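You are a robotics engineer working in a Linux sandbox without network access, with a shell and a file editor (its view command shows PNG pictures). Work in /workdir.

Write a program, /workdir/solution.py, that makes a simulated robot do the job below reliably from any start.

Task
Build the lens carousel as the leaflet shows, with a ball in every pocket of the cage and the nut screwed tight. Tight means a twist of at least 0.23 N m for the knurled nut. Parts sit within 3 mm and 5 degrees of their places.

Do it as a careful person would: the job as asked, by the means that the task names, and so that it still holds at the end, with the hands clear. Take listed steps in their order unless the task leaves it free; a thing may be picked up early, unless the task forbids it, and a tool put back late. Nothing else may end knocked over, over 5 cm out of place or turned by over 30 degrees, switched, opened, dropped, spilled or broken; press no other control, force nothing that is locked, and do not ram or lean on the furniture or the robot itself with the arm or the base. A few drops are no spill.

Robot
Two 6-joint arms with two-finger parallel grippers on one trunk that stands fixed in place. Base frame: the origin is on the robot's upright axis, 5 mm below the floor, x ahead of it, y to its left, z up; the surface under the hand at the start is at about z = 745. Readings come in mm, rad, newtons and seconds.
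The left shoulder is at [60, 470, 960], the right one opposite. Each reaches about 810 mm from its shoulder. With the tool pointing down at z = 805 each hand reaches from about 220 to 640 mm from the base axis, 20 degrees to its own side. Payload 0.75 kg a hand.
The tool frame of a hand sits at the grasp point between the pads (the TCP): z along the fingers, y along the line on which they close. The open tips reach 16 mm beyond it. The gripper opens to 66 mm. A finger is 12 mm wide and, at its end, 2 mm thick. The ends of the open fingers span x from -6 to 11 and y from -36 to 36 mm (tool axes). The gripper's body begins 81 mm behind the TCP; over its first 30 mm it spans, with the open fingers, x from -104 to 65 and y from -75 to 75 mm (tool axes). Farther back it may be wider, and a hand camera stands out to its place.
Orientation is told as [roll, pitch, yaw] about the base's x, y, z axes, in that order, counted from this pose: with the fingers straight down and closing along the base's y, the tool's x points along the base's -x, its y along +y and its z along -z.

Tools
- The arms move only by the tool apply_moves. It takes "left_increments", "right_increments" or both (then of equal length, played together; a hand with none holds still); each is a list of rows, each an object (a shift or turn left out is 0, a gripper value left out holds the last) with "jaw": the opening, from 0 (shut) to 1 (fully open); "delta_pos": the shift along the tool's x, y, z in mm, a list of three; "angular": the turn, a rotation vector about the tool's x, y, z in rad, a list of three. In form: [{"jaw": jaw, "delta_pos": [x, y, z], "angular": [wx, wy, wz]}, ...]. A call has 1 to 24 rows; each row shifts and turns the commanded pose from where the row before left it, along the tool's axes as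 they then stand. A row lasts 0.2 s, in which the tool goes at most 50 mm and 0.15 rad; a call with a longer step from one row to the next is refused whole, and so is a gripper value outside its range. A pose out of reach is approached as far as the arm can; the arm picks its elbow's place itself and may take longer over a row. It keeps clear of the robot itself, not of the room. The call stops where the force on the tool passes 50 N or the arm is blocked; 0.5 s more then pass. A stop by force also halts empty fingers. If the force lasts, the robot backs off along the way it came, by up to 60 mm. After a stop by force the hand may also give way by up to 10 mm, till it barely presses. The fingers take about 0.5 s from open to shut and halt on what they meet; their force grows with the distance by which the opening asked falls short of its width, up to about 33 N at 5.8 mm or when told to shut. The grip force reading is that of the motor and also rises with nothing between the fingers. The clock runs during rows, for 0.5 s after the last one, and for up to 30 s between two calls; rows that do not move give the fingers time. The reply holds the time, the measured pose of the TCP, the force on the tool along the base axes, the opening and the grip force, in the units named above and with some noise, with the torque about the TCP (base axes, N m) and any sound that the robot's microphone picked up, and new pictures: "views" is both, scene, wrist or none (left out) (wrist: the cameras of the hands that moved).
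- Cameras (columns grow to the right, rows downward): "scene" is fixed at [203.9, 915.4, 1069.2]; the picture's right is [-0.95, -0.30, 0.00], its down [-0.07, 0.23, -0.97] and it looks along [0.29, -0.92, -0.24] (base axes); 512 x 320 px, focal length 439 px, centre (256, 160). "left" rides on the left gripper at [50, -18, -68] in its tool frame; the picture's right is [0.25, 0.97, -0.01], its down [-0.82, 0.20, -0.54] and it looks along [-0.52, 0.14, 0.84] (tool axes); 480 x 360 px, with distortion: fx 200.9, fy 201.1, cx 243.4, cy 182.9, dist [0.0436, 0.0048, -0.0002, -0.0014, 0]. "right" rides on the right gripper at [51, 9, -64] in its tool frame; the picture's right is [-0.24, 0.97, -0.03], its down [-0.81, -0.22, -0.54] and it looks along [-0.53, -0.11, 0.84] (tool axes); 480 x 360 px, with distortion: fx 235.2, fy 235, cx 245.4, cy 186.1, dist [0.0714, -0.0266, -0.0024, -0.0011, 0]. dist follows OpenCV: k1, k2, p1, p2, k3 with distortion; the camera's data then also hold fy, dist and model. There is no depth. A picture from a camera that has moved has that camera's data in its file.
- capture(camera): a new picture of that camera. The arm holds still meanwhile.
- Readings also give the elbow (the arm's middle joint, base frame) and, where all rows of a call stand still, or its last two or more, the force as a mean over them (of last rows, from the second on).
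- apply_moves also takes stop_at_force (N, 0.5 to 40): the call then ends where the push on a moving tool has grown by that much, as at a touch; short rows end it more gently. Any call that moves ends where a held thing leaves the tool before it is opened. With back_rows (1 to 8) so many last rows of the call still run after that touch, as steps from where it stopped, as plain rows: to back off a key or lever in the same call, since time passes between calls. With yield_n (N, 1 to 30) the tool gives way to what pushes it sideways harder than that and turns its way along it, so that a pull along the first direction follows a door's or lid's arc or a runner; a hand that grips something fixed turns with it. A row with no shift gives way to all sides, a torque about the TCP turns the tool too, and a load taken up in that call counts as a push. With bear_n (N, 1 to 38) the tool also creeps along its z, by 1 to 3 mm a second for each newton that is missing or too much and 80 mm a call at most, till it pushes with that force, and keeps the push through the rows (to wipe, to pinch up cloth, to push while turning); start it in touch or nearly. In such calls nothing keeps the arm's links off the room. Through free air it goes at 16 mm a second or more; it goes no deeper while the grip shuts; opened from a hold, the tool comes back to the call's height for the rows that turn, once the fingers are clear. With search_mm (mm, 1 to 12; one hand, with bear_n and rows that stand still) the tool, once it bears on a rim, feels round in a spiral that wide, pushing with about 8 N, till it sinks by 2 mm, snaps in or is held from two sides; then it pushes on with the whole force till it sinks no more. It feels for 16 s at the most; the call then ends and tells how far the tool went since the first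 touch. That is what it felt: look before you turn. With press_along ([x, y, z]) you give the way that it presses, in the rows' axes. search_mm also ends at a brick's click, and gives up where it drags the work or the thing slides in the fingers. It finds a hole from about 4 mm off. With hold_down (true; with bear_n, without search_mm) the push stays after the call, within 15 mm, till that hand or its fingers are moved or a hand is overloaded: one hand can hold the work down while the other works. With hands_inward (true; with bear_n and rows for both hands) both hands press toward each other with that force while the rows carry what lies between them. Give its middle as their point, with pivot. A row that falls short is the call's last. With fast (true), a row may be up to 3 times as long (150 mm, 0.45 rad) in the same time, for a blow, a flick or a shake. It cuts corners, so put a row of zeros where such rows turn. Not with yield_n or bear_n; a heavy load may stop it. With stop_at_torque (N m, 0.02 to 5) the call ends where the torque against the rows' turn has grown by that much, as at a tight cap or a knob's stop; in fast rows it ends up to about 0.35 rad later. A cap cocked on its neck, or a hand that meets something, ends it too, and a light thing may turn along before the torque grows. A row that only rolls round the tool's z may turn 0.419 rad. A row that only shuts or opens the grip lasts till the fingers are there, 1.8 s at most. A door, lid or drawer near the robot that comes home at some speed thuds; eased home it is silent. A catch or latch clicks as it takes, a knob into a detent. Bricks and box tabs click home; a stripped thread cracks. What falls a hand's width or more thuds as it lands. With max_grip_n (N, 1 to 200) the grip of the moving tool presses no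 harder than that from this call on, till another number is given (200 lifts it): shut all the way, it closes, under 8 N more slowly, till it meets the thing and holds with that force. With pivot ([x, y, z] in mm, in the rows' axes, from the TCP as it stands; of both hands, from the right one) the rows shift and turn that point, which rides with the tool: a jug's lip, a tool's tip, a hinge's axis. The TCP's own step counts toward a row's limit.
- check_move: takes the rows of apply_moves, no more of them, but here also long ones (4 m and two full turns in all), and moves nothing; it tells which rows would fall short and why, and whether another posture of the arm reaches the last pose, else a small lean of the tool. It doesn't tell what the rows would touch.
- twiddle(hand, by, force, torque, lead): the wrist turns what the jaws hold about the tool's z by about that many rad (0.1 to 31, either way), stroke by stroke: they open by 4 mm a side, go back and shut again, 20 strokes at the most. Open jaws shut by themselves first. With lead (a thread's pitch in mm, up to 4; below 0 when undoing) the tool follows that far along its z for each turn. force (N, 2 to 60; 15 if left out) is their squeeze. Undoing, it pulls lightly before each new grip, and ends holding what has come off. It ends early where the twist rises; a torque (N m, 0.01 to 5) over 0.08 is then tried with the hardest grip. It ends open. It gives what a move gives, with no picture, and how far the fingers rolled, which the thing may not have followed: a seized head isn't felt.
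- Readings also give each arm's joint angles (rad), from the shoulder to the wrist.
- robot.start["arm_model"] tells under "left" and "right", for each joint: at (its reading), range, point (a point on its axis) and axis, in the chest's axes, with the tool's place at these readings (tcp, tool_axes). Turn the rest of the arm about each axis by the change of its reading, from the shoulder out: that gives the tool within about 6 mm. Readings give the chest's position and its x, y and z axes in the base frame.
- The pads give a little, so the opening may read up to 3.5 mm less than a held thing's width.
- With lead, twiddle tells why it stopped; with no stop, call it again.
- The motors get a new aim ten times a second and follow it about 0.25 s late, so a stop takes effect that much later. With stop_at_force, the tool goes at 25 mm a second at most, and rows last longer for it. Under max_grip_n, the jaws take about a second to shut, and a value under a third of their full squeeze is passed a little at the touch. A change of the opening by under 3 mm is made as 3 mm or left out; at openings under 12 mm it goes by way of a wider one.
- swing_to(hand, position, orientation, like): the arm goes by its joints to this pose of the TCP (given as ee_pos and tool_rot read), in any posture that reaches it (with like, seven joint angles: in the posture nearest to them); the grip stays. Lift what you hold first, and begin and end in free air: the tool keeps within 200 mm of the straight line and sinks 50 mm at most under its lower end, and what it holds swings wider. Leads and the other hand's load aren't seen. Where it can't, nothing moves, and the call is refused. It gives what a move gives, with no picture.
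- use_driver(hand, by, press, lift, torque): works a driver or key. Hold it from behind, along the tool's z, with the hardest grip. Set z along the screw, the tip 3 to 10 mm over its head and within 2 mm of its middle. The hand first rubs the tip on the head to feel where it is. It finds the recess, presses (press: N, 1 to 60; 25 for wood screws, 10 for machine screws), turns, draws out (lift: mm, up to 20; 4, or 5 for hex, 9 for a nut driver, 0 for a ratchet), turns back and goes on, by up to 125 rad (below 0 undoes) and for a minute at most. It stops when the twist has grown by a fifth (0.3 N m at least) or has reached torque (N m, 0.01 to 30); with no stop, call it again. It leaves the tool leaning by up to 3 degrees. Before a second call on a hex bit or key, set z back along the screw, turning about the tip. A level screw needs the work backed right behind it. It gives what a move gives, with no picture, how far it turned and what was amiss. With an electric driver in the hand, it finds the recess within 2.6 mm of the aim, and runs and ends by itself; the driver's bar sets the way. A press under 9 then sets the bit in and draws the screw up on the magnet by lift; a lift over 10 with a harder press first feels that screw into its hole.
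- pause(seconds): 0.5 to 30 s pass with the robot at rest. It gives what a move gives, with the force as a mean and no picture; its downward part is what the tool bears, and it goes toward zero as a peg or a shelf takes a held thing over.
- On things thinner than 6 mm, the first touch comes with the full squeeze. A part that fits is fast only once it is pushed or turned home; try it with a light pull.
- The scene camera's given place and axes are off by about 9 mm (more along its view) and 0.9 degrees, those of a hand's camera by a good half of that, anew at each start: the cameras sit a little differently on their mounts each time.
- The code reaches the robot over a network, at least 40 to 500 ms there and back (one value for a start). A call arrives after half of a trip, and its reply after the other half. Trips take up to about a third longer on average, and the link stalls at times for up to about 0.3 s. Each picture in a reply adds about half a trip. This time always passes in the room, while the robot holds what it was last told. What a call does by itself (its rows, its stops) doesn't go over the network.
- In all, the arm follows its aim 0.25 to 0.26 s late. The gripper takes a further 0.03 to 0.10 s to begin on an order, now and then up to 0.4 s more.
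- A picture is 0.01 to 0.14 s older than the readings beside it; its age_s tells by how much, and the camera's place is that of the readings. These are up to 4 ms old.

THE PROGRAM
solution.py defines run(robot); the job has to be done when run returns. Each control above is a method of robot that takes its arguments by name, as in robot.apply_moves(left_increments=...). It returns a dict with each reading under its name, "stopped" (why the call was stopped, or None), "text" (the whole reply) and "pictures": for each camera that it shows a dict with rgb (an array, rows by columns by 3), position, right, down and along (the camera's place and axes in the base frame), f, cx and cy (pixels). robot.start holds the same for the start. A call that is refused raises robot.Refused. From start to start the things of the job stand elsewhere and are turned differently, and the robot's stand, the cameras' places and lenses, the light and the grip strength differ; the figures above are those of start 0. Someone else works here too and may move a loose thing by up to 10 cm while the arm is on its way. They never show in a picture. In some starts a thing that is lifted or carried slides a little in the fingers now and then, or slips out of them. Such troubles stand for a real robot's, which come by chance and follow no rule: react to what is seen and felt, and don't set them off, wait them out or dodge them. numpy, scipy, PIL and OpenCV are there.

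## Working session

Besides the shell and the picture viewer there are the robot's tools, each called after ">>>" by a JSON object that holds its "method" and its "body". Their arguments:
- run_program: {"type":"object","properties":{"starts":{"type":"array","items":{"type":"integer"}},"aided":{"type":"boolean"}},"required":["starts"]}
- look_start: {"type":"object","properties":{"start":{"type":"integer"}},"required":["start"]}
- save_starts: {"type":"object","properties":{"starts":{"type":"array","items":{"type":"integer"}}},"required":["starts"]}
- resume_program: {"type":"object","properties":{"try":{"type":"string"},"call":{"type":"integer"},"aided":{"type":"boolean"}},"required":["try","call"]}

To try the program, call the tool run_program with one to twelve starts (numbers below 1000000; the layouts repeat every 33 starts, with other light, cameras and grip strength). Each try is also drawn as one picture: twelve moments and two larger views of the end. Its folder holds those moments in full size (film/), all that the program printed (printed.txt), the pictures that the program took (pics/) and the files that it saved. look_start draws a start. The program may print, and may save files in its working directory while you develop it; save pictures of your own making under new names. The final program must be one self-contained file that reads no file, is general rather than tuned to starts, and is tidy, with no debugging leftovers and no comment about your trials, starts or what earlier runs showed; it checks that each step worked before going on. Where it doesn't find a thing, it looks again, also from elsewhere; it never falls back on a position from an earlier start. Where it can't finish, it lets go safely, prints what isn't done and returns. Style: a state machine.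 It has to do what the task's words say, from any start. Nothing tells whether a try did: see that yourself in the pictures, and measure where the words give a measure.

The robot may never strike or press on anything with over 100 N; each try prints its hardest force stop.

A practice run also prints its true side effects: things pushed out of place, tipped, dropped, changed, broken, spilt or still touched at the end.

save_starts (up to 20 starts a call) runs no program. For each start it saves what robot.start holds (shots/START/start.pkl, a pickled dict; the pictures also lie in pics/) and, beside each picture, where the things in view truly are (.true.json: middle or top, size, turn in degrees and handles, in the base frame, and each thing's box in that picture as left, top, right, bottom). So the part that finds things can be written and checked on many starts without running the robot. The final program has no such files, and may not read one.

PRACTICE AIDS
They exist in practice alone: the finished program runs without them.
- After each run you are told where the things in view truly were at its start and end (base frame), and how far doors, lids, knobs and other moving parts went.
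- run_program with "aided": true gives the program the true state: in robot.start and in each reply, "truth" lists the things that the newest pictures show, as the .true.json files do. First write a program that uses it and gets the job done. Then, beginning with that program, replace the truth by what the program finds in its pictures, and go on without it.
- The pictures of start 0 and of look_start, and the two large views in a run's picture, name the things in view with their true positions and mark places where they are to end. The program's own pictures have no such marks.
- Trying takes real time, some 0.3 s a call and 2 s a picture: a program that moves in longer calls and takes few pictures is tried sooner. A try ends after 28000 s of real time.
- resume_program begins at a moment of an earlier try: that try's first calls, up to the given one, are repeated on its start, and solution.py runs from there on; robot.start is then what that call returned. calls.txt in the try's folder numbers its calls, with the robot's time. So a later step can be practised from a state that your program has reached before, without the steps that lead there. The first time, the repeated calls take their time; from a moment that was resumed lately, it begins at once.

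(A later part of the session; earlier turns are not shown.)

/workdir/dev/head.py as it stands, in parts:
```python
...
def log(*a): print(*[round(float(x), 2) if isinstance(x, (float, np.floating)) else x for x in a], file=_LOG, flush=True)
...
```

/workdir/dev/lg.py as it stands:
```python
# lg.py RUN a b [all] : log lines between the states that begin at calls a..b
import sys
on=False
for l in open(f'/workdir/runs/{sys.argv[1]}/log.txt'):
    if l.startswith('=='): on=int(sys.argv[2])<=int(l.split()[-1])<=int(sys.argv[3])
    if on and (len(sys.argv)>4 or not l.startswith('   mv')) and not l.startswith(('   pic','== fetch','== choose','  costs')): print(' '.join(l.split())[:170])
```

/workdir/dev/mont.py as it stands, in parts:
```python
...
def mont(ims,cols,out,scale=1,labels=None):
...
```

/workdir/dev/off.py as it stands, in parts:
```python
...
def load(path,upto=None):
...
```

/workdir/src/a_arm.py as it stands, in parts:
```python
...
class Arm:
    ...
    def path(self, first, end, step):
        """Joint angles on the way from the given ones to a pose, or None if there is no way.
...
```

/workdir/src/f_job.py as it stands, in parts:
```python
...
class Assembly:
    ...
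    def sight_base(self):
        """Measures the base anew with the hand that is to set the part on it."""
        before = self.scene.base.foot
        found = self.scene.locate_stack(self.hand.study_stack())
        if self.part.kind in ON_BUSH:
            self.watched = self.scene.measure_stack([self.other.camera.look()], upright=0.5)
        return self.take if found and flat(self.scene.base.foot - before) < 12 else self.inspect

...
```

```bash
cd /workdir && cat src/a_arm.py src/e_hand.py
```

```text
"""Builds the lens carousel: race, bush, cage, nine balls, thrust disc, platter, washer and nut.

All lengths are in mm and all angles in rad. A hand's pose is that of the point between its
fingertips, corrected for the joint errors that the cameras reveal.
"""
from dataclasses import dataclass, field, replace
from functools import lru_cache

import cv2
import numpy as np
from scipy.spatial import cKDTree
from scipy.spatial.transform import Rotation

UP = np.array([0.0, 0.0, 1.0])
FINGERS_DOWN = np.diag([-1.0, 1.0, -1.0])
TIP = np.array([2.0, 0.0, 16.0])
FULL_OPENING = 66.0
WRIST_NEAREST, WRIST_REACH, WRIST_ROLL = 175.0, 594.0, 2.92
PLATFORM_FRONT, PLATFORM_TOP = 189.0, 846.0  # of what the arms stand on, with a margin
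JOINTS = [0, 1, 3, 4, 5, 6]
SIDEWAYS_ONLY = np.array([0.4, 0.4, 0, 0, 0, 0])
JOINT_STIFFNESS = np.array([120.0, 240.0, 240.0, 60.0, 100.0, 8.0])
JOINT_PLAY = np.array([0.002, 0.013, 0.007, 0.003, 0.005, 0.005])


class Trouble(Exception):
    """A step did not work out; the state machine decides what to try next."""


# ---------------------------------------------------------------- geometry

def turn(vector):
    return cv2.Rodrigues(np.asarray(vector, float))[0]


def turn_vector(rotation):
    return Rotation.from_matrix(rotation).as_rotvec()


def attitude(heading, lean=0.0):
    """Fingers down, facing the heading, with the tips swung forward by the lean."""
    return turn([0, 0, heading]) @ turn([0, -lean, 0]) @ FINGERS_DOWN


def direction(angle):
    return np.stack([np.cos(angle), np.sin(angle), np.zeros_like(angle)], -1)


def bearing(vector):
    return np.arctan2(vector[1], vector[0])


def flat(vector):
    """Horizontal length."""
    return np.hypot(vector[..., 0], vector[..., 1])


def at_height(point, z):
    return np.array([point[0], point[1], z], float)


def wrap(angle, period=2 * np.pi):
    return (angle + period / 2) % period - period / 2


def lattice(*axes):
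    return np.stack(np.meshgrid(*axes, indexing="ij"), -1).reshape(-1, len(axes))


def robust_step(residuals, x, weight, width, stiffness, rest=0.0):
    """One Gauss-Newton step under a Cauchy loss, with springs that pull x toward rest."""
    r = residuals(x)
    jacobian = np.array([(residuals(x + d) - r) / 0.01 for d in 0.01 * np.eye(len(x))]).T
    w = weight / (width ** 2 + r ** 2)
    normal = jacobian.T @ (jacobian * w[:, None]) + np.diag(stiffness)
    return x - np.linalg.solve(normal, jacobian.T @ (w * r) + stiffness * (x - rest))


# ---------------------------------------------------------------- arms

# Points on the open fingers, the gripper's body, the camera and the handle, in the tool frame.
HULL = np.vstack([*np.linspace(lattice([-2, 8], [-30, 30], [16]), lattice([-33, 26], [-56, 56], [-44]), 7),
                  lattice([-36, 40], np.linspace(-75, 75, 5), [-76, -104, -134]),
                  lattice([46], [-20, 20], [-60]), lattice([62], [-25, 25], [-80]),
                  lattice([-83, -133], [-45, 0, 45], [-96, -134])])


class Arm:
    """One arm: its kinematics, its readings, and moves that make up for its soft joints."""

    def __init__(self, robot, side):
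        self.robot, self.side = robot, side
        self.sign = 1 if side == "left" else -1
        model, chest = robot.start["arm_model"][side], np.array(robot.start["chest position"])
        self.home = np.array(model["at"])[JOINTS]
        self.limits = np.array(model["range"])[JOINTS]
        self.points = np.array(model["point"])[JOINTS] + chest
        self.axes = np.array(model["axis"])[JOINTS]
        self.axes /= np.linalg.norm(self.axes, axis=1, keepdims=True)
        self.home_tcp = np.array(model["tcp"]) + chest
        self.home_axes = turn(turn_vector(np.array(model["tool_axes"]).T))
        self.shoulder = self.points[1]
        self.lengths = np.linalg.norm(np.diff(self.points[[1, 2, 4]], axis=0), axis=1)
        self.tip_to_wrist = (self.points[4] - self.home_tcp) @ self.home_axes - TIP
        self.handedness = np.sign(self.axes[5] @ self.home_axes[:, 2])
        self.error = np.zeros(9)  # joint offsets in hundredths of a rad, then the stand's shift
        self.trim = np.zeros(6)  # what the command must exceed the goal by: shift, then turn
        self.flank = np.zeros(6)  # the side of its play that each joint was last driven to
        self.bend = np.zeros(6)  # how far the joints are sent on in order to press
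        self.read(robot.start)
        self.command = self.chain(self.q)[:2]
        self.goal = self.pose()

    def chain(self, q):
        """TCP position, tool axes and Jacobian at the given joint angles."""
        rotation, shift, points, axes = np.eye(3), np.zeros(3), [], []
        for point, axis, angle in zip(self.points, self.axes, q - self.home):
            points.append(rotation @ point + shift)
            axes.append(rotation @ axis)
            step = turn(axis * angle)
            shift = shift + rotation @ (point - step @ point)
            rotation = rotation @ step
        tcp = rotation @ self.home_tcp + shift
        jacobian = np.vstack([np.cross(axes, tcp - np.array(points)).T, np.array(axes).T])
        return tcp, rotation @ self.home_axes, jacobian

    def pose(self, q=None):
        tcp, axes, _ = self.chain((self.q if q is None else q) + self.error[:6] / 100)
        return tcp + self.error[6:] + axes @ TIP, axes

    @property
    def tip(self):
        return self.pose()[0]

    def wrist(self, tip, axes):
        """Where the wrist is for this pose, counted from the shoulder."""
        return tip - self.error[6:] + axes @ self.tip_to_wrist - self.shoulder

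    def arm_angles(self, wrist):
        """Swing, shoulder and elbow angles for a place of the wrist, up to constants."""
        (upper, fore), span = self.lengths, np.linalg.norm(wrist)
        lift = np.arcsin(wrist[2] / span) + np.arccos((upper ** 2 + span ** 2 - fore ** 2) / (2 * upper * span))
        bend = np.arccos((span ** 2 - upper ** 2 - fore ** 2) / (2 * upper * fore))
        return np.array([bearing(wrist) * self.axes[0, 2], -lift, bend])

    def solve(self, tip, axes):
        """Joint readings at which the hand has this pose, or None if it is out of reach."""
        wrist = self.wrist(tip, axes)
        if np.linalg.norm(wrist) > self.lengths.sum() - 2:
            return None
        q = self.home.copy()
        q[:3] += wrap(self.arm_angles(wrist) - self.arm_angles(self.points[4] - self.shoulder))
        frame = np.array([self.axes[3], self.axes[4], np.cross(self.axes[3], self.axes[4])])
        rest = self.home_axes @ self.chain(q)[1].T @ axes @ self.home_axes.T @ turn(self.axes[4] * self.home[4])
        q[3:] = wrap(Rotation.from_matrix(frame @ rest @ frame.T).as_euler("XYX") + self.home[3:] * [1, 0, 1])
        q -= self.error[:6] / 100
        q[5] = np.clip(q[5], -WRIST_ROLL, WRIST_ROLL)
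        inside = (q > self.limits[:, 0] + 0.04) & (q < self.limits[:, 1] - 0.04)
        return q if inside.all() and q[4] > 0.1 else None

    def crowding(self, q):
        """How far the hand intrudes on the robot's platform or on the foot of its own arm."""
        tcp, axes, _ = self.chain(q)
        points = tcp + HULL @ axes.T
        foot = np.interp(points[:, 2] - PLATFORM_TOP, [-10, 50], [136, 110]) - flat(points - self.shoulder)
        return (PLATFORM_FRONT - points[points[:, 2] < PLATFORM_TOP, 0]).max(initial=foot.max())

    def reaches(self, tip, axes):
        """Whether the pose is well within reach, clear of the robot and away from the wrist's singularity."""
        wrist = self.wrist(tip, axes)
        if np.linalg.norm(wrist) > WRIST_REACH or flat(wrist) < WRIST_NEAREST:
            return False
        q = self.solve(tip, axes)
        return q is not None and q[4] > 0.3 and abs(q[3]) < 2.2 and abs(q[5]) < 2.7 and self.crowding(q) < -2

    def within_reach(self, tip, axes):
        """The pose, shifted if it is too far out or too near the robot."""
        for _ in range(5):
            wrist = self.wrist(tip, axes)
            radius = np.clip(flat(wrist), WRIST_NEAREST, np.sqrt(WRIST_REACH ** 2 - wrist[2] ** 2))
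            tip = tip + (radius - flat(wrist)) * direction(bearing(wrist))
            q = self.solve(tip, axes)
            if q is None or self.crowding(q) < 0:
                break
            tip = tip + [self.crowding(q) + 3, 0, 0]
        return tip, axes

    def read(self, reply):
        """Takes over a reply; the finer TCP reading refines the rounded joint angles."""
        self.reply = reply
        q = np.array(self.reading("joint angles"))[JOINTS]
        tcp, axes, jacobian = self.chain(q)
        measured = Rotation.from_euler("xyz", self.reading("tool_rot")).as_matrix() @ FINGERS_DOWN
        weight = np.repeat([10.0, 2000.0], 3)
        jacobian = jacobian * weight[:, None]
        gap = weight * np.r_[self.reading("ee_pos") - tcp, turn_vector(measured @ axes.T)]
        self.q = q + np.linalg.solve(jacobian.T @ jacobian + 4e6 * np.eye(6), jacobian.T @ gap)
        self.opening = self.reading("grip_width")

    def reading(self, name):
        return self.reply[f"{self.side}_{name}"]

    def play(self, rows, **options):
        """Sends rows; if they are cut short, it notes where the commanded pose has got to and gives up."""
        for first in range(0, len(rows), 24):
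            self.read(self.robot.apply_moves(**{f"{self.side}_increments": rows[first:first + 24]}, **options))
            short = [key for key in self.reply if key.startswith(f"{self.side} hand ")]
            if self.reply["stopped"]:
                log('   stop', self.side, self.reply["stopped"])  #D
                self.command, self.goal, self.bend = self.chain(self.q)[:2], self.pose(), np.zeros(6)
                raise Trouble(self.reply["stopped"])
            if short and "angular" in rows[first]:
                self.command, self.goal = self.command_for(self.q + self.bend), self.pose()
                raise Trouble(short[0])

    def command_for(self, q):
        """The pose to command so that the joints come to rest at these angles."""
        tcp, axes, _ = self.chain(q + self.flank * JOINT_PLAY)
        return tcp + self.trim[:3], turn(self.trim[3:]) @ axes

    def rows_to(self, tcp, axes):
        """Rows that take the commanded pose to the given one."""
        origin, origin_axes = self.command
        swing = turn_vector(origin_axes.T @ axes)
        count = int(max(np.linalg.norm(tcp - origin) / 49, np.linalg.norm(swing) / 0.145)) + 1
        rows = []
        for t in np.arange(1, count + 1) / count:
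            here, now = self.command
            self.command = origin + (tcp - origin) * t, origin_axes @ turn(swing * t)
            rows.append({"delta_pos": (now.T @ (self.command[0] - here)).tolist(),
                         "angular": turn_vector(now.T @ self.command[1]).tolist()})
        return rows

    def path(self, first, end, step):
        """Joint angles on the way from the given ones to a pose, or None if there is no way.

        The wrist circles the shoulder and the fingertips change their height evenly.
        """
        last = self.solve(*end)
        if first is None or last is None:
            return None
        start = self.pose(first)
        origin, target = (np.array([bearing(self.wrist(*pose)), flat(self.wrist(*pose)), pose[0][2]])
                          for pose in (start, end))
        count = int(max(np.linalg.norm(end[0] - start[0]) / step, abs(last - first).max() / 0.12)) + 1
        path = []
        for t in np.arange(1, count + 1) / count:
            axes = self.pose(first + (last - first) * t)[1]
            swing, radius, height = origin + (target - origin) * t
            path.append(self.solve(at_height(radius * direction(swing) - self.wrist(np.zeros(3), axes), height), axes))
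        return None if any(q is None for q in path) else path

    def move(self, tip, axes=None, step=35.0, learn=0.7, press=0.0, slack=24.0):
        """Goes to a pose and learns from where the hand came to rest; it gives up if that is off by the slack.

        With press, the joints are sent on by as much as a purely upward force would bend them back,
        which lets a free hand sink by that many mm and makes a blocked one push straight down.
        """
        tip, axes = np.array(tip, float), self.goal[1] if axes is None else axes
        path = self.path(self.q, (tip, axes), step)
        if path is None:
            raise Trouble(f"the {self.side} hand cannot get there")
        self.goal, before, rows = (tip, axes), self.q + self.bend, []
        for q in path:
            levers = self.chain(q)[2][2]
            self.bend = -press * (levers / JOINT_STIFFNESS) / (levers ** 2 / JOINT_STIFFNESS).sum()
            self.flank = np.clip(self.flank + (q + self.bend - before) / 0.001, -1, 1)
            before = q + self.bend
            rows += self.rows_to(*self.command_for(before))
        self.play(rows)
        here, now = self.pose()
        log('   mv', self.side[0], tip, 'e', here - tip, 'trim', self.trim[:3], 'F', self.reading('force'), self.opening, *([f'press {press}'] if press else []))  #D
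        if np.linalg.norm(tip - here) > slack + press:
            self.relax()
            raise Trouble(f"the {self.side} hand is held up")
        self.trim += learn * np.r_[np.clip(tip - here, -8, 8), turn_vector(axes @ now.T)]

    def relax(self):
        """Stops pushing against whatever the hand touches."""
        self.bend, self.flank = np.zeros(6), np.zeros(6)
        self.move(*self.pose(), slack=np.inf)

    def settle(self, tip, sideways=1.5, upright=2.0, tries=4):
        """Repeats a move until the fingertips rest within the tolerances."""
        for _ in range(tries):
            miss = self.tip - tip
            if flat(miss) < sideways and abs(miss[2]) < upright:
                break
            self.move(tip, step=12, learn=0.35, slack=14)

    def descend(self, tip):
        """Goes down to a place without bearing on what is in the way; returns by how much it stays above."""
        self.move(tip, step=10, learn=SIDEWAYS_ONLY)
        for _ in range(2):
            miss = self.tip - tip
            if (flat(miss) > 1.8 or abs(miss[2]) > 1.3) and self.reading("force")[2] < 22:
                self.move(self.goal[0] - np.clip(miss[2], -1.5, 2) * UP, learn=SIDEWAYS_ONLY)
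        short = self.tip[2] - tip[2]
        if self.tip[2] > self.goal[0][2] + 4:
            self.move(tip + (short + 0.5) * UP, learn=0)
        return short

    def roll(self, angle, step=0.41, **options):
        """Turns the last joint alone; a positive angle screws in."""
        count = int(abs(angle) / step) + 1
        self.command = self.command[0], self.command[1] @ turn(angle * UP)
        self.goal = self.goal[0], self.goal[1] @ turn(angle * UP)
        self.play([{"angular": [0, 0, angle / count]}] * count, **options)

    def roll_back(self):
        self.roll(0.07 - WRIST_ROLL - self.handedness * self.q[5])

    def note_roll(self):
        """Once it is free after a stop on torque, the wrist shows how far it has been sent."""
        angle = turn_vector(self.command[1].T @ self.chain(self.q)[1])[2]
        log('  note_roll', 100 * angle)  #D
        self.command = self.command[0], self.command[1] @ turn(angle * UP)

    def set_jaw(self, opening):
        if abs(opening - self.opening) > 1.5:
            self.play([{"jaw": float(np.clip(opening / FULL_OPENING, 0, 1))}])

    def feel(self, name, count):
        """The upward part of the force or torque, as a mean over several readings."""
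        values = []
        for _ in range(count):
            self.play([{}])
            values.append(self.reading(name)[2])
        return np.mean(values)
# ---------------------------------------------------------------- hands

@dataclass(frozen=True)
class Grip:
    """How a part is held, at nominal size."""
    width: float  # of what is between the pads
    height: float  # of the fingertips' lowest corner over the part's foot
    room: float  # how much wider the jaws open to take it
    aside: float = 0.0  # how far from its axis it is taken


GRIPS = {BASE: Grip(8, 34, 22), RACE: Grip(22.5, 1, 18, 44.7), BUSH: Grip(16, 22, 16), CAGE: Grip(28, 5.5, 16),
         BALL: Grip(16, 4.2, 9), DISC: Grip(28, 3.5, 16), PLATTER: Grip(45, 13.5, 16), WASHER: Grip(28, -2.5, 13),
         NUT: Grip(32, 4, 12)}
HEAVY = (RACE, DISC, PLATTER)
LEANS = 0.08 * np.r_[0:11, -2:-9:-2]


def hold_pose(part, heading, lean, side=1):
    """The hand's pose when it holds the part."""
    grip = GRIPS[part.kind]
    slant = turn(np.cross(UP, part.axes[:, 2]))
    offset = part.size * np.array([0, side * grip.aside, grip.height]) + [7 * np.sin(lean), 0, 5.6 * abs(np.sin(lean))]
    return part.foot + slant @ turn(heading * UP) @ offset, slant @ attitude(heading, lean)


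def jaw_opening(part):
    return GRIPS[part.kind].width * part.size + GRIPS[part.kind].room


class Hand:
    """An arm with its camera and its load, moving among the things of the scene."""

    def __init__(self, robot, side):
        self.arm = Arm(robot, side)
        self.camera = Camera(self.arm)
        self.scene = None
        self.load = None  # the part that is held, placed in the fingertips' frame
        self.source = None  # while it can be put back: that part as it lay, and the hand's axes when it took it
        self.lifting_reach = 535.0  # of the wrist; beyond it the shoulder may be too weak for a wide part

    def carried(self, pose=None):
        tip, axes = pose or self.arm.pose()
        return replace(self.load, foot=tip + axes @ self.load.foot, axes=axes @ self.load.axes)

    def note_load(self, part):
        tip, axes = self.arm.pose()
        self.load = replace(part, foot=(part.foot - tip) @ axes, axes=axes.T @ part.axes)

    def clearance(self, obstacles, pose, opening, loaded=True):
        """How far the fingers, the gripper's body, the camera and the load stay from the obstacles."""
        tip, axes = pose
        points = (obstacles - tip) @ axes
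        x, y, depth = points[:, 0], abs(points[:, 1]), -points[:, 2]
        fingers = [-depth, depth - 95, x - np.minimum(5.6 + 0.3 * depth, 24), -x - np.minimum(4 + 0.5 * depth, 35),
                   y - opening / 2 - np.minimum(2.2 + 0.45 * depth, 27.5), opening / 2 + 0.09 * depth - y]
        body = [92 - depth, abs(x) - 38, y - 75]
        handle = [112 - depth, x, -135 - x, y - 45]
        gaps = [np.max(box, 0).min() for box in (fingers, body, handle)]
        gaps.append(np.linalg.norm(points - (self.camera.place - TIP), axis=1).min() - 16)
        gaps.append(tip[2] + ((HULL[HULL[:, 2] < -50] - TIP) @ axes[2]).min() - self.scene.table - 20)
        if self.load and loaded:
            gaps.append(self.carried(pose).distance(obstacles).min())
        return min(gaps)

    def stance(self, part, leans, sides=(1,), lift=30.0, stack=True, drawbacks=None):
        """The best way for this hand to hold a part where it is: cost, heading, lean and side."""
        obstacles = self.scene.obstacles(part, stack)
        obstacles = obstacles[np.argsort(flat(obstacles - part.foot) - obstacles[:, 2])[:1200]]
        outward = bearing(part.foot - self.arm.shoulder)
        best = np.inf, outward, leans[0], sides[0]
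        for lean, side, swing in lattice(leans, sides, sorted(np.linspace(-2.6, 2.6, 27), key=abs)):
            cost = lean ** 2 + 0.02 * swing ** 2 + 0.1 * (abs(swing) > 1.7)
            if cost >= best[0]:
                continue
            tip, axes = pose = hold_pose(part, outward + swing, lean, side)
            if self.arm.reaches(tip + lift * UP, axes) and self.arm.reaches(tip, axes):
                cost += 0.02 * max(0, 6 - self.clearance(obstacles, pose, jaw_opening(part), False)) ** 2
                if part.kind in HEAVY:
                    cost += 0.0004 * max(0, flat(self.arm.wrist(*pose)) - self.lifting_reach) ** 2
                best = min(best, (cost + (drawbacks(pose) if drawbacks else 0), outward + swing, lean, side))
        return best

    def travel(self, tip, axes, step=45.0):
        """Up, over and down, at the lowest height at which hand and load clear everything."""
        arm, obstacles = self.arm, self.scene.obstacles()
        start, start_axes = arm.pose()
        floor = self.scene.table + (42 if BUSH in self.scene.stack else 68)
        floor += start[2] - self.carried().foot[2] if self.load else 0
        for height in np.arange(max(min(start[2], tip[2]), floor), self.scene.table + 330, 12):
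            first, last = (arm.within_reach(at_height(point, max(height, point[2])), turned)
                           for point, turned in ((start, start_axes), (tip, axes)))
            path = arm.path(arm.solve(*first), last, 18)
            if path and all(arm.crowding(q) < 3 and self.clearance(obstacles, arm.pose(q), arm.opening) > 13
                            for q in path):
                break
        else:
            raise Trouble(f"the {arm.side} hand finds no clear way")
        if first[0][2] > start[2] + 3:
            arm.move(*first, step=min(step, 18) if self.load else step)
        arm.move(*last, step=step)
        if last[0][2] > tip[2] + 3:
            arm.move(*arm.within_reach(tip, axes), step=25)

    def park(self):
        """Out of the other hand's way, facing the base."""
        tip = np.array([280, 500 * self.arm.sign, self.scene.table + 230])
        axes = attitude(bearing(self.scene.base.foot - tip))
        if np.linalg.norm(self.arm.tip - tip) > 40 or np.linalg.norm(self.arm.pose()[1] - axes) > 0.5:
            self.travel(tip, axes)
            self.arm.set_jaw(FULL_OPENING)

    def study(self, point, distance, swing=0.0):
        """Two close views of a place, from as steeply above as the arm allows."""
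        arm, obstacles, views = self.arm, self.scene.obstacles(), []
        heading = bearing(point - arm.shoulder) + swing
        axes = attitude(heading, np.arcsin(np.clip((flat(point - arm.shoulder) - WRIST_REACH - 40) / 300, 0, 0.7)))
        side = np.sign((arm.tip - point) @ axes[:, 1] + 1e-6)
        if arm.tip[2] < self.scene.table + 95 and self.clearance(obstacles, arm.pose(), FULL_OPENING) < 8:
            self.rise(100)
        arm.set_jaw(FULL_OPENING)
        for aside in (30 * side, -30 * side):
            tip = point + axes @ ([0.45 * distance, aside, -distance] - (self.camera.place - TIP) * [1, 0, 1])
            while self.clearance(obstacles, arm.within_reach(tip, axes), arm.opening) < 14:
                tip += 4 * (UP - direction(heading))
            self.travel(*arm.within_reach(tip, axes))
            views.append(self.camera.look())
        return views

    def study_stack(self):
        return self.study(self.scene.base.world(30 * UP), 165)

    def rise(self, height):
        """Straight up to this height over the table."""
        tip, axes = self.arm.tip, self.arm.goal[1]
        if tip[2] < self.scene.table + height:
            self.arm.move(*self.arm.within_reach(at_height(tip, self.scene.table + height), axes), step=15)

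    def drawbacks(self, part, views, swing):
        """A cost for poses: what shows under the fingertips, and after a failed try, keeping to the old heading."""
        top = TopView(views, part.foot - 80, part.foot + 80, 0.8)
        edges = np.hypot(*top.plane(part.foot[2] + 5)[1]) * (not part.kind.wide)
        reach = jaw_opening(part) / 2 + np.arange(-1, 6.0)
        soles = lattice(np.arange(-7, 9.0), np.r_[-reach, reach], [0])
        favoured = direction(bearing(part.foot - self.arm.shoulder) + 2 * swing)
        return lambda pose: (0.5 * sample(edges, top.pixels(pose[0] + soles @ pose[1].T)).mean()
                             + abs(swing) * (favoured @ pose[1][:, 1]) ** 2)

    def close_on(self, part, tip, axes):
        """Lowers the open fingers round a part and shuts them."""
        arm = self.arm
        above = np.clip(part.foot[2] + part.size * part.kind.height - hold_pose(part, 0, 0)[0][2], 0, 25) + 5
        arm.set_jaw(jaw_opening(part))
        self.travel(tip + (above + 12) * UP, axes)
        arm.settle(tip + above * UP)
        if arm.descend(tip) > 4.5:
            raise Trouble(f"the fingers do not get down beside the {part.kind.name}")
        arm.set_jaw(0)
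        log('  grip', part.kind.name, arm.opening - GRIPS[part.kind].width * part.size, 'e', arm.tip - tip)  #D

    def holds(self, part):
        return -5.5 < self.arm.opening - GRIPS[part.kind].width * part.size < 2

    def check_grip(self, part):
        if not self.holds(part):
            raise Trouble(f"the {part.kind.name} is not in the fingers")

    def pick(self, part, tip, axes):
        self.close_on(part, tip, axes)
        self.check_grip(part)
        self.note_load(part)
        self.load.foot[1] = (part.foot - tip) @ axes[:, 1]  # the jaws have centred it
        self.source = part, axes
        self.scene.loose.remove(part)
        self.arm.move(*self.arm.within_reach(tip + 30 * UP, axes), step=10)
        self.check_load()

    def check_load(self):
        """Measures how the load sits in the fingers; returns the view."""
        self.check_grip(self.load)
        view, guess = self.camera.look(), self.carried()

        def near(start):
            return fit(start, [view], shift=2, rise=1.5, tilt=0.05 * (guess.kind is not BALL),
                       reaches=(12, 8, 5, 3, 2, 1.5) if guess.kind.wide else (6, 4, 2, 1.5))

        part = near(guess)
        if part.score < 0.35 and guess.kind is not BALL:
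            slides = lattice(np.arange(-7, 7.1, 0.7), [0], np.arange(-3, 6.1, 1.5)) @ self.arm.pose()[1].T
            part = max(part, near(snap(guess, [view], slides)), key=lambda part: part.score)
        log('  load', part.kind.name, (part.foot - guess.foot) @ self.arm.pose()[1], 'at', (part.foot - self.arm.tip) @ self.arm.pose()[1], 'tilt', np.degrees(part.tilt), 'score', part.score, part.foot, truth(part.kind.name)[:1])  #D
        if part.score > 0.25:
            self.note_load(part)
        return view

    def pose_for(self, foot, axes=None):
        """The pose that brings the load's foot to a place; a tilted load is set upright."""
        if axes is None:
            axes = self.arm.goal[1]
        elif self.load.kind is not BALL:
            axes = turn(np.cross(axes @ self.load.axes[:, 2], UP)) @ axes
        return foot - axes @ self.load.foot, axes

    def let_go(self, wider=7.0):
        """Opens the jaws a little and draws the hand up."""
        self.load = None
        self.arm.set_jaw(self.arm.opening + wider + 2)
        self.rise(100)

    def put_back(self):
        """Sets the load down where it was taken."""
        arm, (part, axes) = self.arm, self.source
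        if flat(self.carried().foot - part.foot) > 40:
            self.travel(*self.pose_for(part.foot + 30 * UP, axes), step=20)
            arm.settle(self.pose_for(part.foot + 10 * UP)[0])
        arm.move(*self.pose_for(part.foot, axes), step=6, learn=0, press=2)
        self.scene.loose.append(self.carried())
        self.let_go()

    def feel_past(self, gate, spacing, steps=24):
        """Lowers the load past a rim; if it lands on it, slides it round in a spiral till it sinks."""
        turns = np.sqrt(np.arange(steps))
        press = flat(gate - self.arm.shoulder) / 55
        self.arm.move(*self.pose_for(gate - 6 * UP), step=5, learn=0)
        for offset in 0.55 * spacing * turns[:, None] * direction(3.6 * turns):
            self.check_grip(self.load)
            if self.carried().foot[2] < gate[2] - 3:
                log('  past', self.load.kind.name, round((flat(offset) / 0.55 / spacing) ** 2), (self.carried().foot - gate) @ turn(bearing(-self.arm.goal[1][:, 0]) * UP), truth(self.load.kind.name), truth('base'))  #D
                return True
            self.arm.move(*self.pose_for(gate + offset), step=6, learn=SIDEWAYS_ONLY / 2, press=press)
        return False

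    def lower(self, height):
        """Lowers the load along the spindle, to the given height or till it is held up."""
        while True:
            foot = self.carried().foot
            level = max(height, foot[2] - 14)
            self.arm.move(*self.pose_for(at_height(foot, level)), step=7, learn=SIDEWAYS_ONLY)
            if level == height or self.carried().foot[2] > level + 4.5:
                return
```

```bash
cd /workdir && python dev/lg.py 034_start111 690 728 a; echo ------; python dev/lg.py 034_start110 529 568 a | cut -c1-130; tail -32 runs/034_start111/calls.txt | cut -c1-200
```

```text
== screw left [] 963.3 690
mv l [420.3 71.5 856.8] e [-0.7 0.1 1.4] trim [-0.3 -4.8 4. ] F [1.7, -1.2, -1.9] 43.7
mv l [397.5 40.4 856.8] e [-3.4 -4.5 2.2] trim [ 0.2 -4.9 3. ] F [-4.4, 4.8, -0.5] 43.7
mv l [397.5 40.4 844.8] e [ 2.9 -1. 1.6] trim [ 2.5 -1.7 1.4] F [0.5, -1.4, 2.0] 43.7
mv l [397.5 40.4 835.8] e [1.6 0.2 0. ] trim [ 0.5 -1. 0.3] F [-0.2, -0.9, 1.2] 43.7
mv l [397.5 40.4 819.8] e [ 1.3 0.1 -0.4] trim [-0.1 -1.1 0.3] F [0.5, -1.6, 1.3] 43.7
== tighten left [] 969.2 696
mv l [398.3 38.6 819.8] e [ 0.1 -0.2 -4.5] trim [-0.6 -1.1 0.3] F [4.8, -5.6, -1.0] 43.7
mv l [398.3 38.6 819.8] e [-0.3 0.1 -3.8] trim [-0.7 -1. 1.9] F [3.6, -3.9, -1.9] 43.7
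mv l [398.3 38.6 819.8] e [-0.2 -0.7 -1.1] trim [-0.5 -1.1 3.2] F [3.8, -5.2, -0.8] 43.7
mv l [398.1 38.1 818.7] e [ 0.1 -0. 0.1] trim [-0.5 -0.8 3.6] F [0.9, -0.9, 4.5] 31.0 press 8
mv l [398.1 38.1 818.7] e [0.2 0. 0. ] trim [-0.5 -0.8 3.6] F [3.6, -1.7, 16.3] 30.7 press 14
mv l [398.1 38.1 818.7] e [0.2 0. 0. ] trim [-0.5 -0.8 3.6] F [-0.5, 0.7, 17.4] 30.7 press 20
mv l [398.1 38.1 818.7] e [0.3 0.1 0.1] trim [-0.5 -0.8 3.6] F [1.5, -2.1, 21.9] 30.7 press 26
tighten 284.5 0.16 [398.3 38.1 818.8] [-1.1, 1.1, 22.4]
tighten 284.1 0.31 [398.3 38.1 818.8] [-1.1, 1.3, 22.2]
tighten 283.11 0.48 [398.3 38. 818.8] [0.5, -2.2, 21.0]
mv l [398.2 38. 818.7] e [-0.1 -0.2 -0. ] trim [-0.5 -0.8 3.6] F [-1.2, 0.9, 0.5] 31.0
mv l [397.8 38.2 847.4] e [-1.8 1.4 -1. ] trim [-0.4 -0.7 3.6] F [0.4, 0.4, -2.5] 42.8
mv l [280. 500. 977.4] e [-24. -8.6 3.5] trim [ 0.8 -1.7 4.3] F [1.9, 0.0, 0.7] 42.8
mv l [256. 491.4 980.9] e [-19.6 -8.2 3.7] trim [ 0.8 -1.7 4.3] F [2.5, 0.1, 1.9] 42.8
!! TROUBLE the left hand is held up
real 1193.07 cpu 52.21
------
== thread_on right washer 745.2 529
mv r [354.8 194. 833.1] e [-2.4 -2.8 -3.7] trim [ 1. -1.6 1.5] F [-3.1, -7.8, 0.9] 23.5
load washer [ 0.5 -0.1 -0.5] at [ 5.1 -0.5 -2.3] tilt 1.44 score 0.36 [351.2 185.9 827.2] []
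stack [353.5 189. 735. ] moved [ 0.2 -0.6 0. ] 0.54 []
mv r [355.2 194.1 825.5] e [ 1.7 -1.2 -1.7] trim [2.6 0.3 4.1] F [-3.2, -8.5, 1.2] 23.5
mv r [355.2 194.1 819.3] e [ 2.2 0. -0.6] trim [1.4 1.2 5.3] F [0.2, 1.4, 1.1] 23.5
mv r [355.2 194.1 819.3] e [ 0.1 -2. -1.7] trim [0.7 1.1 5.5] F [-1.4, -4.4, -1.1] 23.5
mv r [355.2 194.1 819.3] e [1.1 2.3 2. ] trim [0.6 1.8 6.1] F [3.1, 6.7, -1.3] 23.5
mv r [355.2 194.1 819.3] e [ 1.3 -1.2 -3.2] trim [0.2 1. 5.4] F [2.7, 5.0, -1.5] 23.5
mv r [355.2 194.1 808.3] e [2.3 1.7 6.5] trim [-0.2 1.4 6.5] F [0.4, 0.5, 3.3] 23.5
mv r [355.2 194.1 814.3] e [ 0.8 -0. 0.1] trim [-0.2 1.4 6.5] F [0.6, 2.0, 9.5] 23.5 press 13.11401883922895
mv r [354.5 193.7 814.3] e [1.5 0.2 0.3] trim [-0.4 1.5 6.5] F [4.0, 8.5, 4.0] 23.5 press 13.11401883922895
mv r [355.7 193. 814.3] e [-0.6 -0.3 0.2] trim [-0.7 1.4 6.5] F [2.0, 5.8, 4.2] 23.5 press 13.11401883922895
mv r [356.7 194. 814.3] e [-1.2 -1.8 0.1] trim [-0.5 1.5 6.5] F [-2.9, -7.2, 6.1] 23.5 press 13.11401883922895
mv r [356.2 195.4 814.3] e [ 1. -0.5 0.2] trim [-0.3 1.8 6.5] F [-3.2, -8.2, 5.3] 23.5 press 13.11401883922895
mv r [354.9 195.9 814.3] e [ 2.4 -0.7 0.2] trim [-0.5 1.9 6.5] F [1.7, 3.6, 3.9] 23.5 press 13.11401883922895
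mv r [353.6 195.2 814.3] e [3.3 0.4 0.3] trim [-1. 2.1 6.5] F [4.1, 8.7, 3.7] 23.5 press 13.11401883922895
mv r [353.1 193.9 814.3] e [2.9 0.5 0.2] trim [-1.6 2. 6.5] F [4.6, 9.1, 3.8] 23.5 press 13.11401883922895
mv r [353.5 192.5 814.3] e [1.3 0.1 0.3] trim [-2.2 1.9 6.5] F [4.9, 9.0, 2.3] 23.5 press 13.11401883922895
mv r [354.7 191.7 814.3] e [-0.5 -0.2 0.1] trim [-2.5 1.9 6.5] F [0.1, 1.6, 5.0] 23.5 press 13.11401883922895
mv r [356.2 191.7 814.3] e [-1.6 0.8 0. ] trim [-2.4 1.9 6.5] F [-3.5, -7.9, 5.9] 23.5 press 13.11401883922895
mv r [357.4 192.5 814.3] e [-1.9 2.1 0.2] trim [-2.1 1.8 6.5] F [-3.6, -7.7, 5.3] 23.5 press 13.11401883922895
mv r [358.1 193.8 814.3] e [-2.4 1.2 0.2] trim [-1.7 1.3 6.5] F [-3.6, -8.4, 5.4] 23.5 press 13.11401883922895
mv r [357.9 195.3 814.3] e [-2. 0.5 0.3] trim [-1.2 1.1 6.5] F [-2.6, -7.4, 6.9] 23.5 press 13.11401883922895
mv r [357.1 196.5 814.3] e [-0.5 -0.2 0.1] trim [-0.8 1. 6.5] F [-4.5, -7.5, 6.6] 23.5 press 13.11401883922895
mv r [355.8 197.2 814.3] e [ 1.3 -0.2 0.1] trim [-0.7 1. 6.5] F [-2.3, -6.3, 5.4] 23.5 press 13.11401883922895
mv r [354.4 197.3 814.3] e [ 2.6 -0.1 0.2] trim [-1. 1.1 6.5] F [5.3, 9.4, 1.7] 23.5 press 13.11401883922895
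mv r [353. 196.7 814.3] e [ 3.3 -0. 0.3] trim [-1.5 1.1 6.5] F [4.4, 9.2, 4.1] 23.5 press 13.11401883922895
mv r [352. 195.6 814.3] e [ 2.3 -0.6 0.3] trim [-2.1 1.1 6.5] F [4.3, 7.6, 2.7] 23.5 press 13.11401883922895
mv r [351.6 194.2 814.3] e [ 1.6 -0.4 0.2] trim [-2.6 1.2 6.5] F [3.6, 9.9, 3.0] 23.5 press 13.11401883922895
mv r [351.8 192.7 814.3] e [-0.9 -1.2 0.1] trim [-2.9 1.3 6.5] F [3.4, 8.5, 3.0] 23.5 press 13.11401883922895
mv r [352.6 191.4 814.3] e [-1.7 0.2 0.1] trim [-2.7 1.5 6.5] F [2.5, 4.2, 6.0] 23.5 press 13.11401883922895
mv r [353.7 190.5 814.3] e [-2.9 1.1 0. ] trim [-2.4 1.5 6.5] F [-1.8, -4.7, 7.0] 23.5 press 13.11401883922895
mv r [355.2 190.1 814.3] e [-4.4 1.4 0.1] trim [-1.8 1.3 6.5] F [-0.7, -1.8, 5.3] 23.5 press 13.11401883922895
mv r [350.8 191.6 826.4] e [-0.6 0.1 -0.5] trim [-1. 1. 6.5] F [3.3, 9.9, -1.2] 23.5
mv r [355.2 194.1 832.9] e [-0.9 -1.3 1.9] trim [-0.6 1. 6.9] F [-2.8, -8.4, -0.1] 23.5
load washer [ 0.5 -0. -0.7] at [ 5.6 -0.5 -3. ] tilt 2.48 score 0.36 [352.5 187.2 833.3] []
stack [353.5 189. 735. ] moved [0.1 0. 0.1] 0.55 []
mv r [355.7 194.9 825. ] e [-1.5 1.1 0.2] trim [0. 1.9 5.5] F [-3.8, -8.2, 0.9] 23.5
mv r [355.7 194.9 818.9] e [ 0.7 0.6 -3.6] trim [1.1 1.1 5.4] F [3.6, 8.5, -1.7] 23.5
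mv r [355.7 194.9 818.9] e [ 0.1 -0.8 -4.2] trim [0.8 0.9 6.6] F [-1.3, -1.7, -2.2] 23.5
mv r [355.7 194.9 818.9] e [1.6 1.3 2.8] trim [0.8 1.2 8.1] F [2.8, 5.8, -1.8] 23.5
mv r [355.7 194.9 818.9] e [ 0.8 -0.3 -4.8] trim [0.2 0.7 7.1] F [4.5, 9.5, -2.0] 23.5
!! TROUBLE the right hand cannot get there
697 972.4 s apply_moves
698 973.2 s apply_moves
699 974.0 s apply_moves
700 975.5 s apply_moves
701 976.4 s apply_moves
702 977.2 s apply_moves
703 978.1 s apply_moves
704 978.9 s apply_moves
705 979.8 s apply_moves
706 980.6 s apply_moves
707 981.4 s apply_moves
708 982.3 s apply_moves
709 983.1 s apply_moves
710 983.9 s apply_moves
711 984.7 s apply_moves
712 985.5 s apply_moves
713 986.4 s apply_moves
714 987.2 s apply_moves
715 988.0 s apply_moves
716 988.9 s apply_moves
717 989.7 s apply_moves
718 990.5 s apply_moves
719 991.4 s apply_moves
720 992.2 s apply_moves
721 993.0 s apply_moves
722 993.8 s apply_moves
723 994.6 s apply_moves
724 995.7 s apply_moves
725 996.7 s apply_moves
726 1002.2 s apply_moves
727 1005.2 s apply_moves
728 1006.0 s apply_moves
```

```bash
cd /workdir && cat > dev/cages.py <<'EOF'
# cages.py NNN : last clear picture of the filled cage in each try (debug builds)
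import sys,glob,pickle,numpy as np,cv2
sys.path.insert(0,'/workdir/dev');from mont import mont
ims=[];lab=[]
for d in sorted(glob.glob(f'/workdir/runs/{sys.argv[1]}_start*')):
    on=False;pic=None
    for l in open(d+'/log.txt'):
        if l.startswith('=='): w=l.split(); on=w[1]=='sight_base' and w[3]=='disc'
        elif on and l.startswith('   pic'): pic=int(l.split()[1]); on=False
    L=pickle.load(open(d+'/log.pkl','rb'))
    p=list(L[pic][2]['pictures'].values())[0]['rgb'][:,:,::-1]
    ims.append(np.ascontiguousarray(p[40:290,90:390]));lab.append(d.split('start')[1])
mont(ims,4,'/workdir/tmp/m.png',1,lab)
EOF
python dev/cages.py 034
```

```text
Traceback (most recent call last):
  File "/workdir/dev/cages.py", line 11, in <module>
    p=list(L[pic][2]['pictures'].values())[0]['rgb'][:,:,::-1]
           ~^^^^^
TypeError: list indices must be integers or slices, not NoneType
```

View /workdir/tmp/m.png

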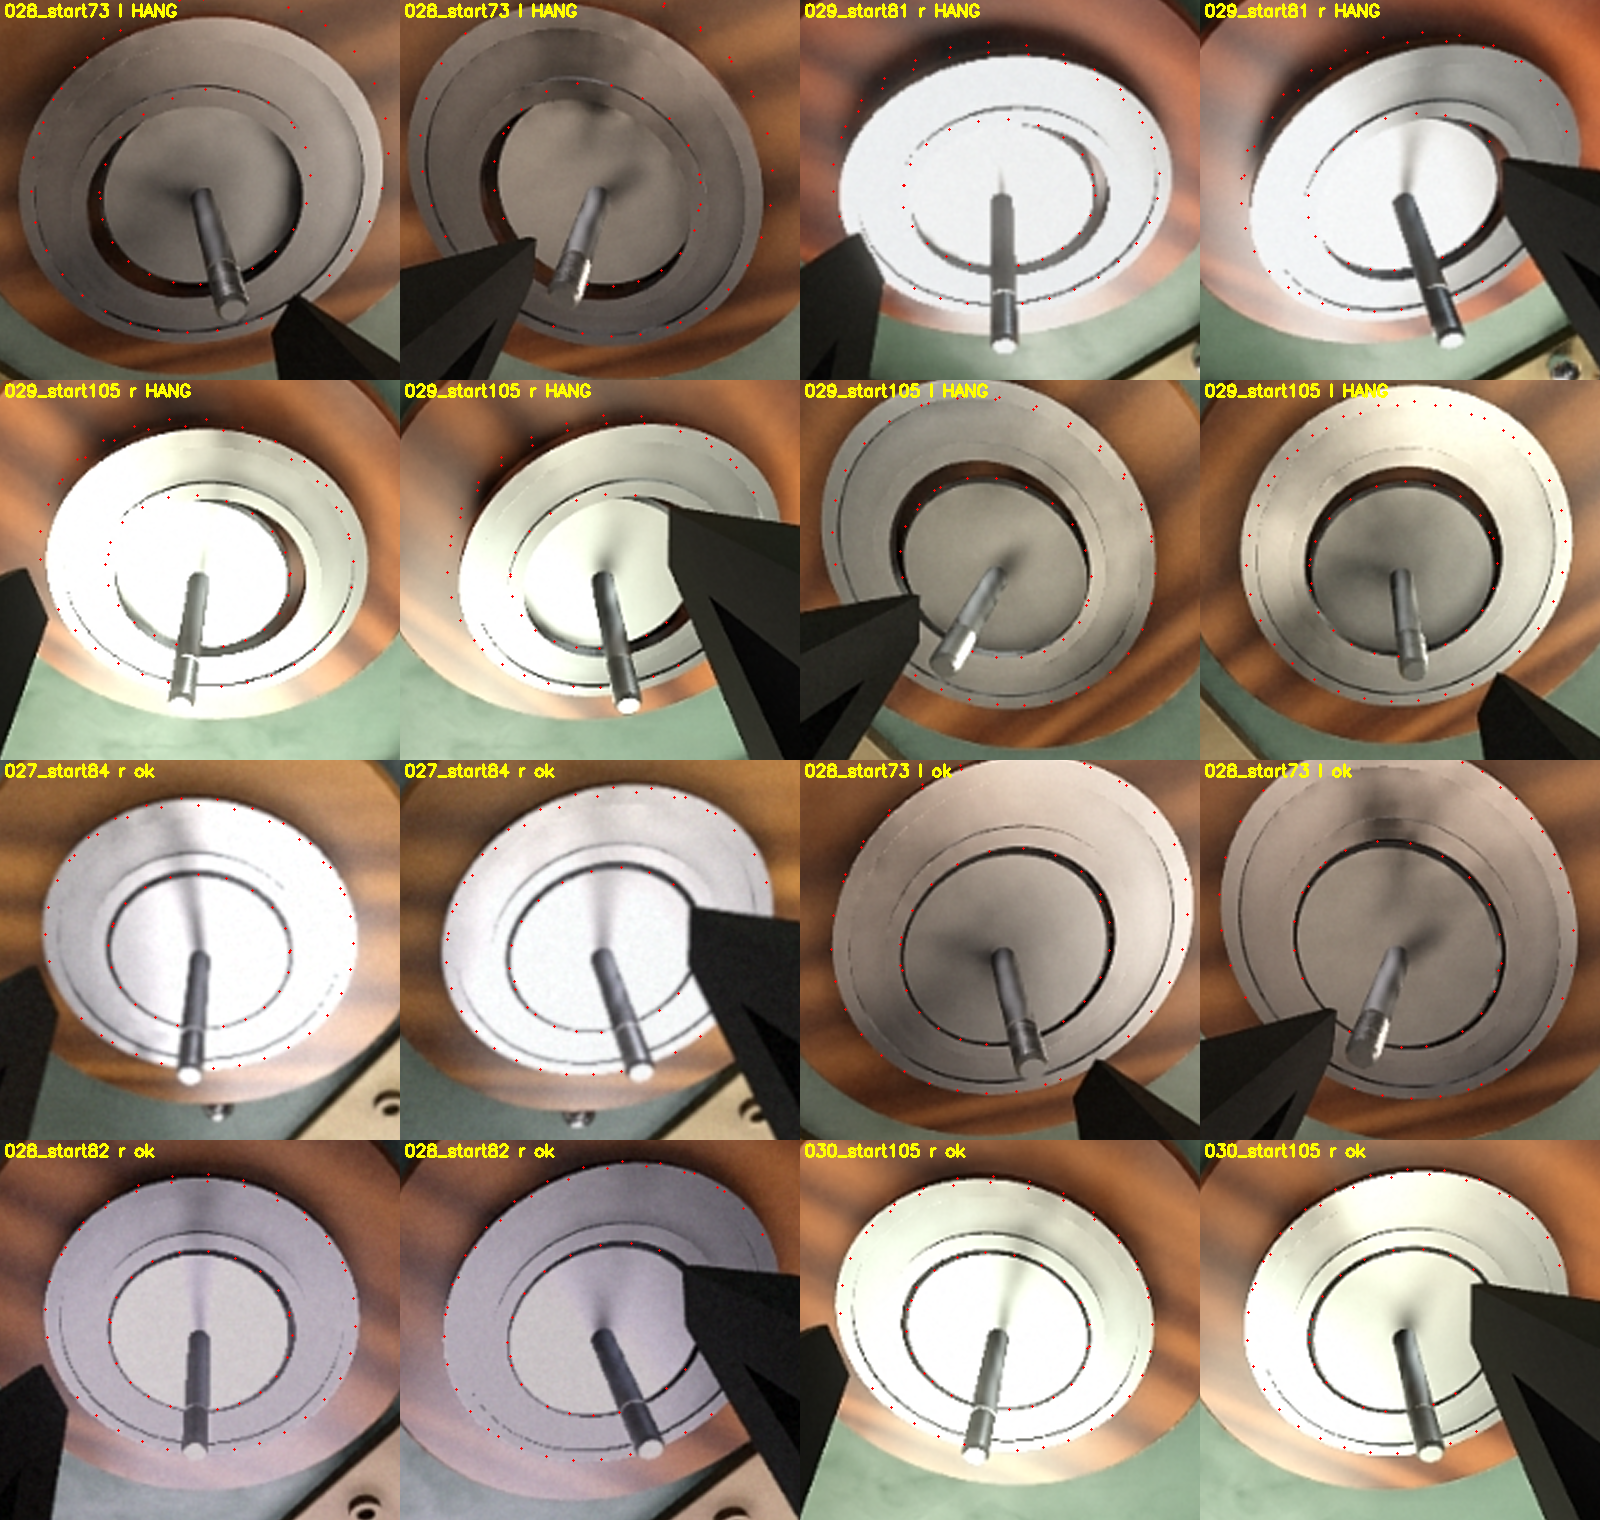

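```bash
cd /workdir && cat > dev/cages.py <<'EOF'
# cages.py NNN : last clear picture of the filled cage in each try (debug builds)
import sys,glob,pickle,numpy as np,cv2
sys.path.insert(0,'/workdir/dev');from mont import mont
ims=[];lab=[]
for d in sorted(glob.glob(f'/workdir/runs/{sys.argv[1]}_start*')):
    c=[int(l.split()[-1]) for l in open(d+'/log.txt') if l.startswith('== sight_base') and l.split()[3]=='disc'][-1]
    L=pickle.load(open(d+'/log.pkl','rb'))
    p=next(list(o['pictures'].values())[0]['rgb'][:,:,::-1] for _,_,o in L[c:] if o.get('pictures'))
    ims.append(np.ascontiguousarray(p[40:290,90:390]));lab.append(d.split('start')[1])
mont(ims,4,'/workdir/tmp/m.png',1,lab)
EOF
rm tmp/m.png; python dev/cages.py 034; for d in runs/034_*; do grep -c "== sight_base.*disc" $d/log.txt; done; grep -n "disc" runs/034_start106/log.txt | head
```

```text
1
1
1
1
1
1
1
1
1
1
30:  found disc [([341, -115, 752], 0.77)]
469:== fetch_base left disc 665.8 416
470:== choose left disc 665.8 416
473:== sight_base right disc 285.3 417
478:== take right disc 677.6 422
481:  close disc [ 341.4 -115.4  753.4] d [ 0.8 -0.1  1.1] 0.3 0.74 lead 0.77 []
487:  grip disc -1.05 e [-0.2  0.4 -1. ]
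489:  load disc [0.5 0.6 0.5] at [4.1 0.6 3.9] tilt 0.68 score 0.75 [ 338.3 -117.9  780.2] []
490:== thread_on right disc 696.5 434
493:  load disc [ 0. -0. -0.] at [4.1 0.6 3.9] tilt 0.79 score 0.72 [348.2  71.6 849. ] []
```

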